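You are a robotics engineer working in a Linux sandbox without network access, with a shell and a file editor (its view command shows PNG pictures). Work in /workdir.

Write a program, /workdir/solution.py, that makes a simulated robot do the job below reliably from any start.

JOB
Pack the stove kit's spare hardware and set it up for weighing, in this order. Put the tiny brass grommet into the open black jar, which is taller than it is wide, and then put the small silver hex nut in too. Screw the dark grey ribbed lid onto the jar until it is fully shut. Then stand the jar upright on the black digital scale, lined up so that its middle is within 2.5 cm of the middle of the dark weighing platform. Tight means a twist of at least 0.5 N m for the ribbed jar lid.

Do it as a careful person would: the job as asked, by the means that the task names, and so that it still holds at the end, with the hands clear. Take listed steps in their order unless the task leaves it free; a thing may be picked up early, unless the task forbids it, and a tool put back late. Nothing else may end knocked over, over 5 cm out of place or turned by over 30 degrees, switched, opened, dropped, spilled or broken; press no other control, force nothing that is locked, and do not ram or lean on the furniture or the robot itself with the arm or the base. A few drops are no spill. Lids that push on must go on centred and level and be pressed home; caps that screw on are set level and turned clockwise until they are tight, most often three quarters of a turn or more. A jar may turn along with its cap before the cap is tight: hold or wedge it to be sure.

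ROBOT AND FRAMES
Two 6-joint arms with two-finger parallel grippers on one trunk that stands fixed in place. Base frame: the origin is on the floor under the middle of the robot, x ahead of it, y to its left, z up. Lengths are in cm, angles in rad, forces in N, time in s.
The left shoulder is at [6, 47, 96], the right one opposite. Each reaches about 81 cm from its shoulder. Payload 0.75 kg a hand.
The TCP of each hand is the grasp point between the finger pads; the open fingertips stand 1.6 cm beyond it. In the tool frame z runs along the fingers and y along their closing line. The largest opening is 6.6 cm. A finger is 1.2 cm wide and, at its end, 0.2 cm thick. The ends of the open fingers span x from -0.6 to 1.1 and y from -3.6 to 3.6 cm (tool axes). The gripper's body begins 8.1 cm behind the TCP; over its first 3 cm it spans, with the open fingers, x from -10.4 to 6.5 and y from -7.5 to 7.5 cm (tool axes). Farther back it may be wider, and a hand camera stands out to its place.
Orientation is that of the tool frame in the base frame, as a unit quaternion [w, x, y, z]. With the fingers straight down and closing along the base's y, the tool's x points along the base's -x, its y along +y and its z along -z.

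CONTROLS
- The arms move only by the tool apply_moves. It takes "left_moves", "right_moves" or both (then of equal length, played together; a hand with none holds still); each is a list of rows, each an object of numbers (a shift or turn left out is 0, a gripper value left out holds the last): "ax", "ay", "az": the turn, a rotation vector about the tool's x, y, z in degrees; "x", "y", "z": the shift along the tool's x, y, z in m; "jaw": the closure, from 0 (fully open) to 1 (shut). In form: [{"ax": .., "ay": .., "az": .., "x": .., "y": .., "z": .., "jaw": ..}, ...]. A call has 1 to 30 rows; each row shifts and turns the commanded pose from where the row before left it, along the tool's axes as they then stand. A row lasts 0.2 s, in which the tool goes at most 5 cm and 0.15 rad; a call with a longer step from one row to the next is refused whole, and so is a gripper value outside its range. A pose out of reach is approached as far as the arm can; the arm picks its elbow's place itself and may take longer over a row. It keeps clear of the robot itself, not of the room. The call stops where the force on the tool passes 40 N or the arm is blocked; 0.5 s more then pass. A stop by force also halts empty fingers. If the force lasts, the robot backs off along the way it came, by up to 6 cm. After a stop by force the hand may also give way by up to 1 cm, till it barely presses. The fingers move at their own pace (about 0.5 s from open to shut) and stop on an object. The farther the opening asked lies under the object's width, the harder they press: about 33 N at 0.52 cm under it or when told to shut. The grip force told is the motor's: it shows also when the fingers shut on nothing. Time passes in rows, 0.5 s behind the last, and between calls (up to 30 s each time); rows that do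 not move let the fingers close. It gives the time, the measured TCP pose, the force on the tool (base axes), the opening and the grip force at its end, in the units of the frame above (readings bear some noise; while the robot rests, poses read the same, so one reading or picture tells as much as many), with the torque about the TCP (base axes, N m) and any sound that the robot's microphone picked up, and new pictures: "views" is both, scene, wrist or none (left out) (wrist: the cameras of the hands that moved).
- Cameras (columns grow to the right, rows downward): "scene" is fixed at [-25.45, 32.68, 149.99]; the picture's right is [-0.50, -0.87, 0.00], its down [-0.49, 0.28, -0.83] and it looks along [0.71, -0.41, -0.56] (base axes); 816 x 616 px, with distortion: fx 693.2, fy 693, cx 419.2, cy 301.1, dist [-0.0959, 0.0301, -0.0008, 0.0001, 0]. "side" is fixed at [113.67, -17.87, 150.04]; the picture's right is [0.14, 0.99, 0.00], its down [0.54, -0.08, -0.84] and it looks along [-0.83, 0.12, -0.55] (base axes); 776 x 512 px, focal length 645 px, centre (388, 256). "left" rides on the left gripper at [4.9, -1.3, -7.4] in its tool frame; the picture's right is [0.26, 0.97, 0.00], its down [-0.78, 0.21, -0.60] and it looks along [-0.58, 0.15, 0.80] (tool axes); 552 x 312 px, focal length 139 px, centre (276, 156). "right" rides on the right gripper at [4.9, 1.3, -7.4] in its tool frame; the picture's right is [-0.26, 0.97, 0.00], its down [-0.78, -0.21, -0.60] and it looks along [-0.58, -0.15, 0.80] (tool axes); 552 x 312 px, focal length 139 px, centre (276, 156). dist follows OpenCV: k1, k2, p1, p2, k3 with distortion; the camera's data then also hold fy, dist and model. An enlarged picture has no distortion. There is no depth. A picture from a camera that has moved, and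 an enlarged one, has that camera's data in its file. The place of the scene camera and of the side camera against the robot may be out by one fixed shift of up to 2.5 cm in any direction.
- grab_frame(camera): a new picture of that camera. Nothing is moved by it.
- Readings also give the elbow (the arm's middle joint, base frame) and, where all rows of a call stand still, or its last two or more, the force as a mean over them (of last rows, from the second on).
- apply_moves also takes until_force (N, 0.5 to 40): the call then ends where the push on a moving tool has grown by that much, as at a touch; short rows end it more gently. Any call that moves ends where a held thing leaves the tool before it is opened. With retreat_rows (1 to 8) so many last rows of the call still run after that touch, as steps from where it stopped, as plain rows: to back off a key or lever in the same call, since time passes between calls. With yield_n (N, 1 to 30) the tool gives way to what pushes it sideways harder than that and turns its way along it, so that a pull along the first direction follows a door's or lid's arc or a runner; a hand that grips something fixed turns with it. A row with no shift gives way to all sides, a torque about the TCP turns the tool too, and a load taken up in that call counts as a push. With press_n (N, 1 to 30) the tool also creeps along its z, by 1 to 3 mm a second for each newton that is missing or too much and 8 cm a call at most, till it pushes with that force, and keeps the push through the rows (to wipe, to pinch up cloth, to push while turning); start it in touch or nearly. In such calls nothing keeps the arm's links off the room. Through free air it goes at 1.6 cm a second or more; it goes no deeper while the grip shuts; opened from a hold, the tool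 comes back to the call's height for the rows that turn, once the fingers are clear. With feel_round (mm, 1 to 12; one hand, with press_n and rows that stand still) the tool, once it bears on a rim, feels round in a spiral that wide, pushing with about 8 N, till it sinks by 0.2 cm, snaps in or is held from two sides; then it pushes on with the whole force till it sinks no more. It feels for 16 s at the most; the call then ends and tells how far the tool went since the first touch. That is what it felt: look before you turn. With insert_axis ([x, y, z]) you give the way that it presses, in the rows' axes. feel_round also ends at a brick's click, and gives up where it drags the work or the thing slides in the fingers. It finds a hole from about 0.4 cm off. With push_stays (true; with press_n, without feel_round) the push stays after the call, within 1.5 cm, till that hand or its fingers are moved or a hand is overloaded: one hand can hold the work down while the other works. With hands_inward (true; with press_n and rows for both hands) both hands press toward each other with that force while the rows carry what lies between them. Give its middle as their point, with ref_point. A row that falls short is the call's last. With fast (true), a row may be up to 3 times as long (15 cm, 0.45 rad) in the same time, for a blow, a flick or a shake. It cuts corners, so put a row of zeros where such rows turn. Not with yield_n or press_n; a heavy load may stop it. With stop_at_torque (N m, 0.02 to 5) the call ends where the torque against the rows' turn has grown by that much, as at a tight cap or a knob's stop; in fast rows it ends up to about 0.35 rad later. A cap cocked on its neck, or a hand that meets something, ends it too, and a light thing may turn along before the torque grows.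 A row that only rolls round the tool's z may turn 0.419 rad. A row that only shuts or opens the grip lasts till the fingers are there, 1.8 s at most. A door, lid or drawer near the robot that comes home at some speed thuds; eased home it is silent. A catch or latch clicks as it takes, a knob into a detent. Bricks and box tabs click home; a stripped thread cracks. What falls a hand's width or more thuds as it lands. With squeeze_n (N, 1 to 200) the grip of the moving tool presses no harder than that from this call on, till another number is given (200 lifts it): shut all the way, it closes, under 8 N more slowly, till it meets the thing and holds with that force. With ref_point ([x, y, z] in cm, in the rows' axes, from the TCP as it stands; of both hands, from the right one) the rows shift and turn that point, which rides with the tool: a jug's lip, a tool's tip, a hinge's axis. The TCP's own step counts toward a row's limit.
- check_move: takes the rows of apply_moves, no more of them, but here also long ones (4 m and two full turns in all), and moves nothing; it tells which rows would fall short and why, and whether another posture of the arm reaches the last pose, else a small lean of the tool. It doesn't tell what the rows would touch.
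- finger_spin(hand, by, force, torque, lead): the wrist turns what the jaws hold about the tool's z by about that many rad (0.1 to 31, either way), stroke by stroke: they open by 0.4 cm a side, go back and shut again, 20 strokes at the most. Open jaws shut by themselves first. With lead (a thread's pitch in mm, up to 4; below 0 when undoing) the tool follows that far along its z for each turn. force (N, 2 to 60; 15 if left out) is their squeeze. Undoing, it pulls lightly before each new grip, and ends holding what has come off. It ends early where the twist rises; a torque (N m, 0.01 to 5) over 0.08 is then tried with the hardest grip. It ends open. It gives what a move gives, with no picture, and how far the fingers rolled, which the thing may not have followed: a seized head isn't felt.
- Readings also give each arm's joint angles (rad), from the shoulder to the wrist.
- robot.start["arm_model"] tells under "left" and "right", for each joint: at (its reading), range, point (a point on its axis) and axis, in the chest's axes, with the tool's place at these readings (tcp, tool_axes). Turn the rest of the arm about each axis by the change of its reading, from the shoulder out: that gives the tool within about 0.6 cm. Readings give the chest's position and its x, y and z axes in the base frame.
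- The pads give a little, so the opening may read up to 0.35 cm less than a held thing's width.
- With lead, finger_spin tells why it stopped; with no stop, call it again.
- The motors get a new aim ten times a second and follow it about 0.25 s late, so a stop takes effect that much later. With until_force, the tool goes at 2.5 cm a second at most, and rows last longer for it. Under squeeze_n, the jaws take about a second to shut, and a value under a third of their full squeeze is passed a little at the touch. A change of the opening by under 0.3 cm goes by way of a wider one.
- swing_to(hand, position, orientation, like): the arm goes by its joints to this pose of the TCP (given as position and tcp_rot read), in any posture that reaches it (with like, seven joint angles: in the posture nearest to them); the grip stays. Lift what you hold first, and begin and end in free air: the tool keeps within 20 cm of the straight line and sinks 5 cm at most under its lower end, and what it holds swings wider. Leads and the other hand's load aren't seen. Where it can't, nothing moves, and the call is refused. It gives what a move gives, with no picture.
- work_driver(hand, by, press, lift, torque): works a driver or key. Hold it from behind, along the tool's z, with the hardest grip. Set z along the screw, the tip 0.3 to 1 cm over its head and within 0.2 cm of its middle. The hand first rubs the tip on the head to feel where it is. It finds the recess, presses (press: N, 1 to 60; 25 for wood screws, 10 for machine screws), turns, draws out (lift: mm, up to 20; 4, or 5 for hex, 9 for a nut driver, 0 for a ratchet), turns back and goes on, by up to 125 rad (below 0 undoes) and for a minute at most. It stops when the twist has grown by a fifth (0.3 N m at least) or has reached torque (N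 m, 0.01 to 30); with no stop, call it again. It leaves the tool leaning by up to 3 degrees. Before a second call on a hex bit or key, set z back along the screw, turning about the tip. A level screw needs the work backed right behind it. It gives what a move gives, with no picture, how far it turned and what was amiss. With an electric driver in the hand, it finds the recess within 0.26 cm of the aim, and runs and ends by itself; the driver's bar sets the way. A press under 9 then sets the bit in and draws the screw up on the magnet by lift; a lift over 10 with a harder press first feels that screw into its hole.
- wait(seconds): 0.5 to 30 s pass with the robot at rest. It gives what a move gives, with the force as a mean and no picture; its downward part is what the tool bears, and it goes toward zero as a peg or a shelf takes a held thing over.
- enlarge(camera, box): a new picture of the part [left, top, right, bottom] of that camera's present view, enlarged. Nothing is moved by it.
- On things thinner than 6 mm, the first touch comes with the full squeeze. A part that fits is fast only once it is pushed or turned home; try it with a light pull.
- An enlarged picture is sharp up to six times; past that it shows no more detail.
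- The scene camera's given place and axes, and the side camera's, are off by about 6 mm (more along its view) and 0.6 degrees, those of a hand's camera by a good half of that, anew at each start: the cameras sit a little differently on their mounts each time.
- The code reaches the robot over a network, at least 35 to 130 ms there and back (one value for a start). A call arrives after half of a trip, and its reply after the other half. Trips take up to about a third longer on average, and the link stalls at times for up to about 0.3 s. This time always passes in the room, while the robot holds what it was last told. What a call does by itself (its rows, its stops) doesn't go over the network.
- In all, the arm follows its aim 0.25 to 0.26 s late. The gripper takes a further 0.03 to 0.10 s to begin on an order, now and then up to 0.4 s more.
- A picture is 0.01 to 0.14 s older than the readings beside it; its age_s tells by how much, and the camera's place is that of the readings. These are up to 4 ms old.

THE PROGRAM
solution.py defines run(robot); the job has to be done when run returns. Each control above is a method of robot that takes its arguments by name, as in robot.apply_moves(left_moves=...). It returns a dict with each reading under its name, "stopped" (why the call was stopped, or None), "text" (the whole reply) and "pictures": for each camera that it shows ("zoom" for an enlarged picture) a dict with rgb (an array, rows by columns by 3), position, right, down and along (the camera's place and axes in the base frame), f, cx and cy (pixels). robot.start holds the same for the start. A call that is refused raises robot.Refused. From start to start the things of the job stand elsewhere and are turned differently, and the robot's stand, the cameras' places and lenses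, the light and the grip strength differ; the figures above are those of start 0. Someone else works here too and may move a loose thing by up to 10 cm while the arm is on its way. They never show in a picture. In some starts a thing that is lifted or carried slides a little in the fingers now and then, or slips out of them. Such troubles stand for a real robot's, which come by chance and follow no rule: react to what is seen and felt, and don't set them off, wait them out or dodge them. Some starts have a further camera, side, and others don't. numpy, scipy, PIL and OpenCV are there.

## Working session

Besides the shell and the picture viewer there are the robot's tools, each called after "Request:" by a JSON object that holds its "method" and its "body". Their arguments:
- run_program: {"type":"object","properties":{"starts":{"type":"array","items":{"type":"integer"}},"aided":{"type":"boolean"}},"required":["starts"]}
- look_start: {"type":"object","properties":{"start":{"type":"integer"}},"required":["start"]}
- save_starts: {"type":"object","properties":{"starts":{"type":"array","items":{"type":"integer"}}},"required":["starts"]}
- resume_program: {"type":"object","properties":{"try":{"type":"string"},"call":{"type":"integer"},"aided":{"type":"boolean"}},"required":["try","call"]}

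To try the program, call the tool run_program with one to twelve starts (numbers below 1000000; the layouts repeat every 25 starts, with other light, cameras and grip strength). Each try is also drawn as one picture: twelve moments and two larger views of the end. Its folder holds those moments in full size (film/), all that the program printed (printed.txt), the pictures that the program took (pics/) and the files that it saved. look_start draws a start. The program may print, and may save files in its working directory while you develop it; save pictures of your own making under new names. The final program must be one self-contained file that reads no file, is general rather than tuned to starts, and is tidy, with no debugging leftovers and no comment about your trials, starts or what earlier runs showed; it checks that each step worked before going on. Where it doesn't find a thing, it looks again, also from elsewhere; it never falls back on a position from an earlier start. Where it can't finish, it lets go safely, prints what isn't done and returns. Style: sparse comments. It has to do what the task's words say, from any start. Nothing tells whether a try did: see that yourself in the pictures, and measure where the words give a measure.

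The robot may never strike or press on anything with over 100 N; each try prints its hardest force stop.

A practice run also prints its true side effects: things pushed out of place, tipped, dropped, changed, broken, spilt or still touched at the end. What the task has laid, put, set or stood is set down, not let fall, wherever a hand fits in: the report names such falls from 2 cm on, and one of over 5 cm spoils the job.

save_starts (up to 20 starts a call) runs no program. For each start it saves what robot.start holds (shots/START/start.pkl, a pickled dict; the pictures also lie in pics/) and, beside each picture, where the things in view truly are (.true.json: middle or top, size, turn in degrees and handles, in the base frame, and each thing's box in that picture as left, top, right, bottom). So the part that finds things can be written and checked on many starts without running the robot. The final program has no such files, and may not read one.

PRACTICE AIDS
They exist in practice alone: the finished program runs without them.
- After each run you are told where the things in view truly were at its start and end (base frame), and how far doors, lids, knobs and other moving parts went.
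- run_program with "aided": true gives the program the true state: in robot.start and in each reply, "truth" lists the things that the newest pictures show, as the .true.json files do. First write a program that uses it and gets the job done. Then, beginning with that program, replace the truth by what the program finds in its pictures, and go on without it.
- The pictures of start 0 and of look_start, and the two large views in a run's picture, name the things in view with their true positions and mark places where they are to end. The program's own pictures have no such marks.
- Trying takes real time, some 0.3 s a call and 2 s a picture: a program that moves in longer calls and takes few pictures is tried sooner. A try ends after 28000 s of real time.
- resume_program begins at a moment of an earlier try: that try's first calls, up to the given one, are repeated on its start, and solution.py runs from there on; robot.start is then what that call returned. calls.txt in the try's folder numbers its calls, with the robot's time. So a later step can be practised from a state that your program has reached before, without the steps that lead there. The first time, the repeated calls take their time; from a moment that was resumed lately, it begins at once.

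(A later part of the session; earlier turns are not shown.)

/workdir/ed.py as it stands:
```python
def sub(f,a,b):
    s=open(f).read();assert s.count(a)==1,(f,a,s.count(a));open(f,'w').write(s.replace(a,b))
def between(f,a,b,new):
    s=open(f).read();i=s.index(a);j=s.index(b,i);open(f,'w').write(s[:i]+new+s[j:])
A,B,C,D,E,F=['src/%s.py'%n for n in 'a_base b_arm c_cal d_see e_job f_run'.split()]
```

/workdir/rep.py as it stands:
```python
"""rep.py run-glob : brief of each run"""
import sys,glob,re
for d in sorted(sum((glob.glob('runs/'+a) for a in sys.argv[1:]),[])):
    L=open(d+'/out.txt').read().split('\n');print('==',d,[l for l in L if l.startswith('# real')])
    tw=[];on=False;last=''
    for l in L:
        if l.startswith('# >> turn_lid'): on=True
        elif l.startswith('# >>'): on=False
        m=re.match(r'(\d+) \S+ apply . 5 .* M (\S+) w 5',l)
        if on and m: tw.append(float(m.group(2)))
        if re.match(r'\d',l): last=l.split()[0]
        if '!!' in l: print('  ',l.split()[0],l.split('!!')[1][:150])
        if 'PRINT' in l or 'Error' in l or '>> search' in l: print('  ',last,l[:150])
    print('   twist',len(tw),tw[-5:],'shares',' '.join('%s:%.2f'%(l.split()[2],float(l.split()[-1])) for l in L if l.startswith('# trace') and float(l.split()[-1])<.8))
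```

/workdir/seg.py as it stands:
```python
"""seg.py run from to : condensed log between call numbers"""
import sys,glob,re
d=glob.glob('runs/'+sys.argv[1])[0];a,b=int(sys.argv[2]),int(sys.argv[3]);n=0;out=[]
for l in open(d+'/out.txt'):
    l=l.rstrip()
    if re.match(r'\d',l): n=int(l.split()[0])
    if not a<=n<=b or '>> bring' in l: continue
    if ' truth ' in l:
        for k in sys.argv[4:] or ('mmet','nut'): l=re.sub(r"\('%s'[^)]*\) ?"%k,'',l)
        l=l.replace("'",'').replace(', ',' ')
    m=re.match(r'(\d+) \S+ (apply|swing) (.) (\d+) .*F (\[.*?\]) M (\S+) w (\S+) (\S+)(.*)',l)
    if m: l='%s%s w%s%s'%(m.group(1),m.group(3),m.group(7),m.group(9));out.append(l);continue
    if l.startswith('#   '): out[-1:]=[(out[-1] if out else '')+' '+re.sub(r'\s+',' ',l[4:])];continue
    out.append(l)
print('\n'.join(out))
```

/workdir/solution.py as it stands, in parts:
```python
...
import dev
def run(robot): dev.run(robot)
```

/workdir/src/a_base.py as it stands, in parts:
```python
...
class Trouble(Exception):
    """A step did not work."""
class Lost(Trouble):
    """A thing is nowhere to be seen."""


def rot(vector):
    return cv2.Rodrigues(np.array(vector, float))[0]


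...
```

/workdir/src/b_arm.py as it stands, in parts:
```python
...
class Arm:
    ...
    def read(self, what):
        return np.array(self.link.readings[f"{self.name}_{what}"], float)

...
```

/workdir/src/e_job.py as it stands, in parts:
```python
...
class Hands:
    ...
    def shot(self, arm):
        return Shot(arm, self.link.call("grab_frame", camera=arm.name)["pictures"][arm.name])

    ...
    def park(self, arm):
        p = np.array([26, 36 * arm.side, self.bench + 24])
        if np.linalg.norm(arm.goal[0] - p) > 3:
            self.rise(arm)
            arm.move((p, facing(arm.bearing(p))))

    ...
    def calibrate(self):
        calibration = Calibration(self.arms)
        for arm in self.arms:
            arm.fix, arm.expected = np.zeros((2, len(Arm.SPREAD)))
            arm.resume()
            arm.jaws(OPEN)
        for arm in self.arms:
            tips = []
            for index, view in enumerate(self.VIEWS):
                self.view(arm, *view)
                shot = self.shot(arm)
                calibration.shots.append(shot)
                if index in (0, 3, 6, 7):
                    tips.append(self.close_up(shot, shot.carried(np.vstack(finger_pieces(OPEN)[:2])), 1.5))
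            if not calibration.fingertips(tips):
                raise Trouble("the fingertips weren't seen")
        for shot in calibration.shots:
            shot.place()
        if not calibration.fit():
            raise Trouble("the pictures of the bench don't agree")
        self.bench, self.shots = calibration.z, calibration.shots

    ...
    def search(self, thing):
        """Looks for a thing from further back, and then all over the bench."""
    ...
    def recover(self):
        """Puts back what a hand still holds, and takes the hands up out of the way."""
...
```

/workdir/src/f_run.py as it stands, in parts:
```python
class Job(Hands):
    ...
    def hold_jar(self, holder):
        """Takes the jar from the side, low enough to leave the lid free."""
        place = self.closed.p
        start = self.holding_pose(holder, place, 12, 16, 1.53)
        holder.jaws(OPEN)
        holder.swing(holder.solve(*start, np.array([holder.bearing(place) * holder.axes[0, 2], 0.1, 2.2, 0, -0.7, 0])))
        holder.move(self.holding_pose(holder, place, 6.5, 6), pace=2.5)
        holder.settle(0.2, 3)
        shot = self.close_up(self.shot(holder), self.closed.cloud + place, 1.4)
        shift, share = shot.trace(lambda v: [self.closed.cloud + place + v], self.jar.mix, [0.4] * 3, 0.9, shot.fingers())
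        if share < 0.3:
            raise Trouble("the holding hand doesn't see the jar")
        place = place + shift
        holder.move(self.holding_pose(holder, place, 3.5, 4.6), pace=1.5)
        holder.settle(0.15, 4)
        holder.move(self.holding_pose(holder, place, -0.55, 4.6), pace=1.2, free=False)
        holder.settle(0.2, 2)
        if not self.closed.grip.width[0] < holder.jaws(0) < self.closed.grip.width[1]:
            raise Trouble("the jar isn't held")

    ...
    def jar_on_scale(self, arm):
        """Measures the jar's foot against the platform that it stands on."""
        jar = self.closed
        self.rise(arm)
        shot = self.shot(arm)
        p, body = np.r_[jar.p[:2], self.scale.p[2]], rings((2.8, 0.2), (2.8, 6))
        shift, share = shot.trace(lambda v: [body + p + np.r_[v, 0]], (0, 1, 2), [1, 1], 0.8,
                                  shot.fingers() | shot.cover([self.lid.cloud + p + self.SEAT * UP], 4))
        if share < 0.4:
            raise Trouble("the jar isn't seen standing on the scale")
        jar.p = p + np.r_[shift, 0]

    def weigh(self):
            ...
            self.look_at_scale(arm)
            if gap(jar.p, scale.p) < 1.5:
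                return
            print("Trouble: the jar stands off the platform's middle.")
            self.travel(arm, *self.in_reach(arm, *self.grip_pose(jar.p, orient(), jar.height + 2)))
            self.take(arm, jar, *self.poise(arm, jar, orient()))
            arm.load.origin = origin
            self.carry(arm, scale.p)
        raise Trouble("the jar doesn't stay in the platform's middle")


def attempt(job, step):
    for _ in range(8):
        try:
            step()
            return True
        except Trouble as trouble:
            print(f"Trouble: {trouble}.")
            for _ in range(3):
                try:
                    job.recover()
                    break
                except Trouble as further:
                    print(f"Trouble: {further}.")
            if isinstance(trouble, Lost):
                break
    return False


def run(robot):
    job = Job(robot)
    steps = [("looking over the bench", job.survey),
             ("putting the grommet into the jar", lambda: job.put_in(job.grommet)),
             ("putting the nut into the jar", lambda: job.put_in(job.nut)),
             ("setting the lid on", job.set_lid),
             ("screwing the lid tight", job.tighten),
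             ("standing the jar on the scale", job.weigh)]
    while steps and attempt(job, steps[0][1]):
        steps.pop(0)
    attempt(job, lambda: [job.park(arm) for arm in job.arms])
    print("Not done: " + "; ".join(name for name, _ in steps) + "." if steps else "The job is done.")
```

```bash
cd /workdir && python3 rep.py '017*' '018*' | cut -c1-330; python3 seg.py 018_start15 140 160 | cut -c1-220
```

```text
== runs/017_start14 ['# real 770.193']
   268 # PRINT The job is done.
   twist 29 [0.11, -0.04, 0.21, 0.5, 0.9] shares 175:0.80 245:0.72 250:0.71 265:0.61
== runs/017_start15 ['# real 633.736']
   175 # PRINT Trouble: the lid doesn't sit level.
   179 # PRINT Trouble: the fingers didn't get down beside the lid.
   183 # >> search lid
   210 # PRINT Trouble: the lid isn't where it was.
   218 # >> search lid
   261 # PRINT Trouble: the lid wasn't found.
   263 # PRINT Not done: setting the lid on; screwing the lid tight; standing the jar on the scale.
   twist 0 [] shares 176:0.45 193:0.16 204:0.45 208:0.15 211:0.57 215:0.59 219:0.50 223:0.53 226:0.16 229:0.48 230:0.21 237:0.47 240:0.41 262:0.47
== runs/017_start20 ['# real 764.519']
   267 # PRINT The job is done.
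   twist 30 [0.06, 0.22, 0.49, 0.69, 0.33] shares 243:0.67 250:0.79 264:0.43
== runs/017_start21 ['# real 688.914']
   243 # PRINT The job is done.
   twist 30 [0.1, 0.25, 0.57, 0.78, 0.43] shares 54:0.71 64:0.78 67:0.79 98:0.79 126:0.80 148:0.80 217:0.75 225:0.67 240:0.77
== runs/017_start23 ['# real 757.296']
   279 # PRINT The job is done.
   twist 29 [0.09, 0.1, 0.16, 0.46, 0.8] shares 254:0.59 262:0.57 276:0.55
== runs/017_start3 ['# real 820.139']
   279 # PRINT The job is done.
   twist 29 [0.03, 0.06, 0.29, 0.64, 0.26] shares 258:0.80 262:0.76 276:0.41
== runs/017_start8 ['# real 905.916']
   105 # PRINT Trouble: the fingers didn't get into the jar.
   327 # PRINT The job is done.
   twist 30 [0.11, 0.2, 0.47, 0.69, 1.03] shares 54:0.79 139:0.79 155:0.80 165:0.76 216:0.80 304:0.75 311:0.73 324:0.65
== runs/017_start9 ['# real 752.585']
   271 # PRINT The job is done.
   twist 30 [0.09, 0.24, 0.56, 0.74, 0.42] shares 268:0.61
== runs/018_start10 ['# real 680.354']
   258 # PRINT The job is done.
   twist 30 [-0.02, 0.12, 0.35, 0.7, 0.94] shares 174:0.65 238:0.66 242:0.69 255:0.74
== runs/018_start11 ['# real 655.896']
   241 # PRINT The job is done.
   twist 30 [0.04, 0.24, 0.55, 0.66, 0.88] shares 157:0.62 213:0.75 220:0.67 225:0.73 238:0.64
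== runs/018_start15 ['# real 1109.071']
   227 # PRINT Trouble: the platform isn't under the jar.
   251 # PRINT Trouble: the platform isn't under the jar.
   274 # PRINT Trouble: the platform isn't under the jar.
   298 # PRINT Trouble: the platform isn't under the jar.
   322 # PRINT Trouble: the platform isn't under the jar.
   349 # PRINT Trouble: the platform isn't under the jar.
   373 # PRINT Trouble: the platform isn't under the jar.
   399 # PRINT Trouble: the platform isn't under the jar.
   409 # PRINT Not done: standing the jar on the scale.
   twist 29 [0.1, 0.13, 0.17, 0.5, 0.87] shares 146:0.79 152:0.58 218:0.78 222:0.69 242:0.78 246:0.67 265:0.73 269:0.65 289:0.75 293:0.66 313:0.75 317:0.68 338:0.74 344:0.65 364:0.74 368:0.64 388:0.73 393:0.63
== runs/018_start8 ['# real 822.629']
   87 # PRINT Trouble: the nut isn't under the hand.
   306 # PRINT The job is done.
   twist 30 [0.07, 0.19, 0.55, 0.78, 1.08] shares 57:0.77 88:0.00 115:0.80 131:0.79 136:0.73 218:0.63 278:0.76 285:0.72 290:0.72 303:0.72
141r w6.62 miss [0.02 0.1 0.22] 0.006 h 11.684 q5 1.48
# >> hold_jar left
142l w6.59
143l w6.59
144l w6.59 miss [-0. -0.02 0.17] 0.009 h 6.606 q5 -0.442 settled [-0. -0.02 0.17] 0.009
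145 truth ( jar [41.8 -10.6 89.8] -172.0 0) ( lid [41.8 -10.6 93.4] -75.0 0)
# trace 146 [-0.249  0.114  0.195] 0.793
147l w6.59 miss [ 0. -0.08 0.24] 0.007 h 5.331 q5 -0.417 settled [ 0. -0.08 0.24] 0.007
148l w6.59 miss [ 0.11 0.1 -0.23] 0.005 h 5.804 q5 -0.319 settled [ 0.11 0.1 -0.23] 0.005
149l w5.46
# >> lid_is_level right -1.024
150r w6.62 miss [-0.02 0. -0.09] 0.004 h 11.985 q5 1.48
151 truth ( jar [41.7 -10.6 89.8] -172.0 0) ( lid [41.7 -10.6 93.4] -75.0 0)
# trace 152 [-0.076 -0.024  0.353] 0.578
# trace 152 [0.013 0.009 0.391 0.008 0.009] 0.832
# >> turn_lid right -1.024
153r w6.62 miss [-0.06 0.02 -0.22] 0.005 h 8.924 q5 1.382 settled [-0.06 0.02 -0.22] 0.005
154r w5.42
155r w5.42 miss [-0.1 0.03 -0.53] 0.01 h 8.927 q5 1.375
156r w5.42 miss [-0.08 0.05 -0.47] 0.009 h 8.867 q5 1.374
157r w5.42 miss [-0.08 0.05 -0.47] 0.01 h 8.867 q5 1.374
158r w5.42 miss [-0.05 0.02 -0.47] 0.008 h 8.867 q5 1.374
159r w5.42 miss [-0.11 0.11 -0.47] 0.008 h 8.867 q5 1.375
160r w6.33
```

```bash
cd /workdir && ls runs/017_start3; cat runs/017_start3/printed.txt | tail -20; cat > t_rel.py <<'EOF'
import sys,glob,re
for d in sorted(sum((glob.glob('runs/'+a) for a in sys.argv[1:]),[])):
    L=open(d+'/out.txt').read().split('\n');st=0;vals=[];tw=[]
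    for l in L:
        if l.startswith('# >> tighten'): st=1
        if st and ' truth ' in l:
            j=re.search(r"\(' jar', (\[.*?\]), (\S+), (\S+)\)",l);k=re.search(r"\(' lid', (\[.*?\]), (\S+), (\S+)\)",l)
            if j and k: vals.append((round((float(j.group(2))-float(k.group(2)))%360),round(eval(k.group(1))[2]-eval(j.group(1))[2],1)))
    if vals: print(d,vals[0],vals[-1],'turn',(vals[-1][0]-vals[0][0])%360)
EOF
python3 t_rel.py '016*' '017*' '018*'
```

```text
calls.txt
core_all.py
cp_1.pkl
cp_2.pkl
cp_3.pkl
cp_4.pkl
cp_5.pkl
cp_6.pkl
film
film.png
log.pkl
out.txt
pics
play.pkl
printed.txt
solution.py
The job is done.
runs/016_start20 (295, 3.6) (194, 3.3) turn 259
runs/016_start3 (343, 3.6) (343, 3.6) turn 0
runs/016_start4 (332, 3.6) (237, 3.3) turn 265
runs/016_start5 (254, 3.6) (160, 3.3) turn 266
runs/016_start6 (348, 3.6) (250, 3.3) turn 262
runs/016_start9 (106, 3.6) (7, 3.3) turn 261
runs/017_start14 (8, 3.6) (268, 3.3) turn 260
runs/017_start20 (297, 3.6) (195, 3.3) turn 258
runs/017_start21 (83, 3.6) (340, 3.3) turn 257
runs/017_start23 (7, 3.6) (266, 3.3) turn 259
runs/017_start3 (343, 3.6) (240, 3.3) turn 257
runs/017_start8 (356, 3.6) (260, 3.3) turn 264
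runs/017_start9 (106, 3.6) (5, 3.3) turn 259
runs/018_start10 (84, 3.6) (346, 3.3) turn 262
runs/018_start11 (12, 3.6) (272, 3.3) turn 260
runs/018_start15 (263, 3.6) (163, 3.3) turn 260
runs/018_start8 (350, 3.6) (255, 3.3) turn 265
```

```bash
cd /workdir && for r in 017_start3 017_start20 017_start21 017_start9 018_start10; do echo == $r; awk '/>> lid_is_level/{c++} />> turn_lid/{on=1} on' runs/$r/out.txt | grep -v "^#   " | awk '/leave_jar/{f=1} {a[NR]=$0} END{for(i=1;i<=NR;i++) if(a[i]~/leave_jar/){for(j=i-12;j<i;j++) print a[j]; break}}' | cut -c1-170; grep -B4 ">> turn_lid" runs/$r/out.txt | grep truth | sed "s/('mmet[^)]*)//;s/('nut[^)]*)//"; grep -A60 ">> leave_jar" runs/$r/out.txt | grep truth | head -1| sed "s/('mmet[^)]*)//;s/('nut[^)]*)//"; done
```

```text
== 017_start3
232 346.7 apply r 5  [27.28, -0.24, 94.93] F [7.7, 15.9, 9.1] M 0.14 w 5.41 33.1
233 348.4 apply r 5  [27.28, -0.25, 94.92] F [3.0, 5.6, 5.3] M 0.1 w 5.41 33.4
234 350.0 apply r 5  [27.28, -0.26, 94.92] F [-2.6, -6.5, -0.5] M 0.03 w 5.41 33.2
235 351.2 apply r 2  [27.27, -0.24, 94.89] F [1.0, 3.0, 2.3] M 0.08 w 6.32 0.0
236 354.5 apply r 12  [27.14, -0.43, 94.9] F [-2.4, -5.2, -1.2] M -0.01 w 6.32 0.0
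237 355.7 apply r 2  [27.18, -0.41, 94.91] F [-0.9, -2.7, -0.3] M 0.04 w 5.49 33.1
238 357.3 apply r 5  [27.26, -0.37, 94.86] F [-0.5, -4.1, 3.7] M 0.06 w 5.49 32.9
239 358.9 apply r 5  [27.26, -0.37, 94.87] F [1.1, -2.6, 2.9] M 0.29 w 5.49 32.9
240 360.6 apply r 5  [27.23, -0.36, 94.86] F [4.0, 6.6, 6.2] M 0.64 w 5.49 33.6
241 362.2 apply r 5  [27.04, -0.15, 94.87] F [-7.7, -14.6, 0.2] M 0.26 w 5.49 32.5
242 363.4 apply r 2  [27.3, -0.26, 94.87] F [-0.5, -1.8, 0.7] M 0.01 w 6.58 0.1
243 365.2 apply r 6  [27.24, -0.34, 97.47] F [1.1, 1.5, 0.9] M 0.01 w 6.59 0.1
191 truth  (' jar', [27.7, -0.8, 89.9], -94.0, 0)  (' lid', [27.7, -0.7, 93.5], -77.0, 0)
249 truth  (' jar', [27.6, -0.5, 89.8], -102.0, 0)  (' lid', [27.6, -0.5, 93.1], 18.0, 0)
== 017_start20
218 314.2 apply l 5  [41.14, 10.71, 94.74] F [-3.6, 3.3, -0.1] M 0.12 w 5.42 27.8
219 315.8 apply l 5  [41.14, 10.71, 94.73] F [2.5, -2.1, 0.8] M 0.1 w 5.42 27.8
220 317.0 apply l 2  [41.17, 10.78, 94.72] F [4.0, -2.4, 1.8] M 0.01 w 6.31 0.1
221 320.1 apply l 12  [41.08, 10.78, 94.89] F [-9.1, 9.3, -4.7] M 0.02 w 6.31 0.0
222 321.8 apply l 2  [41.18, 10.74, 94.9] F [8.0, -8.5, 4.5] M -0.02 w 5.48 28.1
223 323.4 apply l 5  [41.17, 10.73, 94.84] F [-2.4, 2.6, -0.3] M 0.06 w 5.48 28.0
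224 324.9 apply l 5  [41.18, 10.72, 94.82] F [8.1, -9.1, 6.0] M 0.22 w 5.48 28.1
225 326.5 apply l 5  [41.16, 10.74, 94.82] F [-4.8, 3.4, -0.6] M 0.49 w 5.48 27.9
226 328.2 apply l 5  [41.27, 10.74, 94.78] F [1.3, -2.4, 2.0] M 0.69 w 5.48 28.0
227 329.8 apply l 5  [41.21, 10.72, 94.8] F [-6.4, 6.6, -1.5] M 0.33 w 5.48 27.6
228 331.0 apply l 2  [41.22, 10.73, 94.8] F [4.3, -1.9, 1.8] M 0.05 w 6.61 0.1
229 332.8 apply l 6  [41.13, 10.81, 97.53] F [-8.5, 8.3, -5.8] M 0.05 w 6.61 0.1
177 truth  (' jar', [41.4, 10.8, 89.8], -149.0, 0)  (' lid', [41.4, 10.8, 93.4], -86.0, 0)
235 truth  (' jar', [41.5, 10.9, 89.8], -163.0, 0)  (' lid', [41.5, 10.9, 93.1], 2.0, 0)
== 017_start21
192 275.7 apply l 5  [43.44, 10.27, 94.81] F [6.6, -7.8, 5.0] M 0.13 w 5.46 33.6
193 277.3 apply l 5  [43.42, 10.28, 94.81] F [-10.6, 9.7, 1.0] M 0.07 w 5.46 33.2
194 278.4 apply l 2  [43.46, 10.25, 94.77] F [8.3, -7.7, 4.9] M 0.06 w 6.38 0.0
195 281.4 apply l 12  [43.42, 10.33, 94.63] F [8.4, -9.2, 2.4] M 0.01 w 6.38 0.1
196 283.1 apply l 2  [43.45, 10.31, 94.64] F [13.2, -14.4, 6.3] M 0.05 w 5.48 33.3
197 284.6 apply l 5  [43.44, 10.32, 94.64] F [2.3, -4.5, 0.9] M 0.1 w 5.48 32.9
198 286.2 apply l 5  [43.44, 10.31, 94.62] F [8.2, -8.9, 3.4] M 0.25 w 5.48 33.1
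199 287.7 apply l 5  [43.5, 10.25, 94.52] F [15.8, -17.0, 7.5] M 0.57 w 5.48 33.1
200 289.3 apply l 5  [43.54, 10.3, 94.54] F [3.0, -4.6, -0.2] M 0.78 w 5.48 33.0
201 290.8 apply l 5  [43.59, 10.51, 94.54] F [-4.6, 5.3, 0.2] M 0.43 w 5.48 33.1
202 292.0 apply l 2  [43.52, 10.46, 94.58] F [-8.2, 10.0, -4.8] M 0.02 w 6.6 0.0
203 293.7 apply l 6  [43.44, 10.46, 97.56] F [-3.6, 3.6, -2.4] M -0.02 w 6.6 0.0
153 truth  (' jar', [43.3, 10.5, 89.8], 0.0, 0)  (' lid', [43.3, 10.5, 93.4], -83.0, 0)
209 truth  (' jar', [43.5, 10.8, 89.8], -13.0, 0)  (' lid', [43.5, 10.8, 93.1], 6.0, 0)
== 017_start9
221 315.9 apply r 5  [33.64, -2.87, 94.33] F [1.8, 3.8, 1.8] M 0.08 w 5.47 28.6
222 317.5 apply r 5  [33.63, -2.88, 94.33] F [6.0, 11.1, 4.5] M 0.07 w 5.47 28.5
223 318.6 apply r 2  [33.63, -2.87, 94.34] F [-1.6, -2.1, -1.9] M 0.06 w 6.25 0.0
224 321.6 apply r 12  [33.6, -2.98, 94.46] F [-10.1, -16.3, -6.2] M 0.03 w 6.25 0.1
225 322.8 apply r 2  [33.61, -2.98, 94.51] F [-10.9, -17.7, -1.6] M 0.01 w 5.48 29.3
226 324.4 apply r 5  [33.62, -2.98, 94.5] F [-4.0, -5.3, -0.8] M 0.09 w 5.48 28.9
227 325.9 apply r 5  [33.65, -2.96, 94.49] F [1.2, 3.2, 2.7] M 0.24 w 5.48 29.4
228 327.5 apply r 5  [33.66, -2.96, 94.48] F [2.9, 3.2, 2.4] M 0.56 w 5.48 29.6
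229 329.1 apply r 5  [33.57, -2.89, 94.47] F [6.7, 10.9, 5.2] M 0.74 w 5.48 29.3
230 330.6 apply r 5  [33.48, -2.78, 94.47] F [5.8, 11.6, 5.2] M 0.42 w 5.48 28.7
231 331.8 apply r 2  [33.55, -2.82, 94.47] F [-1.3, -0.1, -0.4] M 0.03 w 6.61 0.1
232 333.6 apply r 6  [33.55, -2.88, 97.22] F [7.8, 13.7, 4.1] M -0.05 w 6.61 0.1
179 truth  (' jar', [33.2, -2.7, 89.8], 35.0, 0)  (' lid', [33.2, -2.7, 93.4], -71.0, 0)
238 truth  (' jar', [33.1, -2.6, 89.8], 23.0, 0)  (' lid', [33.1, -2.6, 93.1], 17.0, 0)
== 018_start10
213 315.4 apply l 5  [36.72, 14.55, 94.68] F [0.5, -0.6, 0.0] M 0.18 w 5.49 25.1
214 316.9 apply l 5  [36.73, 14.56, 94.7] F [1.9, -2.7, 0.4] M 0.06 w 5.49 25.2
215 318.1 apply l 2  [36.71, 14.57, 94.69] F [0.9, -0.9, -0.8] M 0.02 w 6.29 0.2
216 321.9 apply l 16  [36.71, 14.58, 94.9] F [1.8, -1.1, 0.8] M 0.02 w 6.29 0.1
217 323.1 apply l 2  [36.73, 14.6, 94.9] F [0.3, -1.1, 0.3] M 0.01 w 5.46 24.9
218 324.6 apply l 5  [36.74, 14.59, 94.84] F [5.8, -5.1, 3.8] M -0.02 w 5.46 24.7
219 326.2 apply l 5  [36.74, 14.59, 94.83] F [3.4, -4.4, 1.7] M 0.12 w 5.46 24.7
220 327.8 apply l 5  [36.69, 14.54, 94.83] F [3.2, -4.2, 1.5] M 0.35 w 5.46 25.1
221 329.3 apply l 5  [36.72, 14.54, 94.83] F [5.3, -6.8, 4.6] M 0.7 w 5.46 25.4
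222 330.9 apply l 5  [36.73, 14.54, 94.84] F [-0.7, -1.3, 0.4] M 0.94 w 5.46 24.5
223 332.1 apply l 2  [36.73, 14.62, 94.84] F [-3.9, 3.9, -3.1] M 0.04 w 6.61 0.0
224 333.8 apply l 6  [36.71, 14.61, 98.11] F [3.5, -3.5, 0.3] M -0.03 w 6.61 0.0
173 truth  (' jar', [36.9, 15.5, 89.9], -5.0, 0)  (' lid', [36.9, 15.5, 93.4], -90.0, 0)
230 truth  (' jar', [37.0, 15.3, 89.8], -10.0, 0)  (' lid', [37.0, 15.3, 93.1], 3.0, 0)
```

```bash
cd /workdir && cat > e2.py <<'EOF'
from ed import *
sub(F,'''        for arm in self.arms:
            for view in self.VIEWS[1:4]:
                self.view(arm, *view)
                shots.append(self.shot(arm))
''','''        for looker in self.arms:
            for view in self.VIEWS[1:4]:
                self.view(looker, *view)
                shots.append(self.shot(looker))
''')
sub(F,'''        if share < 0.4:
            raise Trouble("the jar isn't seen standing on the scale")''','''        if share < 0.3:
            raise Trouble("the jar isn't seen standing on the scale")''')
between(F,'def attempt(job, step):','def run(robot):','''def attempt(job, step):
    """Tries a step several times, and makes the hands safe after each failure."""
    for _ in range(8):
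        try:
            step()
            return True
        except FAILURES as trouble:
            print(f"Trouble: {trouble}.")
            for _ in range(3):
                try:
                    job.recover()
                    break
                except FAILURES as further:
                    print(f"Trouble: {further}.")
            if isinstance(trouble, Lost):
                break
    return False


''')
sub(F,'    attempt(job, lambda: [job.park(arm) for arm in job.arms])\n','    attempt(job, job.stand_clear)\n')
sub(F,'''        raise Trouble("the jar doesn't stay in the platform's middle")
''','''        raise Trouble("the jar doesn't stay in the platform's middle")

    def stand_clear(self):
        for arm in self.arms:
            self.park(arm)
''')
sub(A,'''    """A thing is nowhere to be seen."""

''','''    """A thing is nowhere to be seen."""


FAILURES = (Trouble, ValueError, cv2.error)

''')
s=open(C).read().rstrip('\n')+'\n';open(C,'w').write(s)
EOF
python3 e2.py; tail -c 200 src/c_cal.py; head -c 60 src/d_see.py | od -c | head -3; cat src/*.py > /tmp/all.py; python3 -m pyflakes /tmp/all.py 2>&1 | head; python3 -c "
import re
s=open('/tmp/all.py').read()
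print(len(re.findall(r'\n\n\n\n',s)), max(map(len,s.split('\n'))))"; cat solution.py
```

```text
 * self.z))
            fits = self.adjust(ties, loose)
        good = [shot.arm for shot, count in zip(self.shots, fits) if count > 100]
        return all(good.count(arm) >= 5 for arm in self.arms)
0000000  \n  \n   d   e   f       r   i   n   g   s   (   *   l   e   v
0000020   e   l   s   )   :  \n                   a   n   g   l   e   s
0000040       =       n   p   .   l   i   n   s   p   a   c   e   (   0
python3.13: No module named pyflakes
0 126
import sys; sys.path.insert(0,'/workdir')
import dev
def run(robot): dev.run(robot)
```

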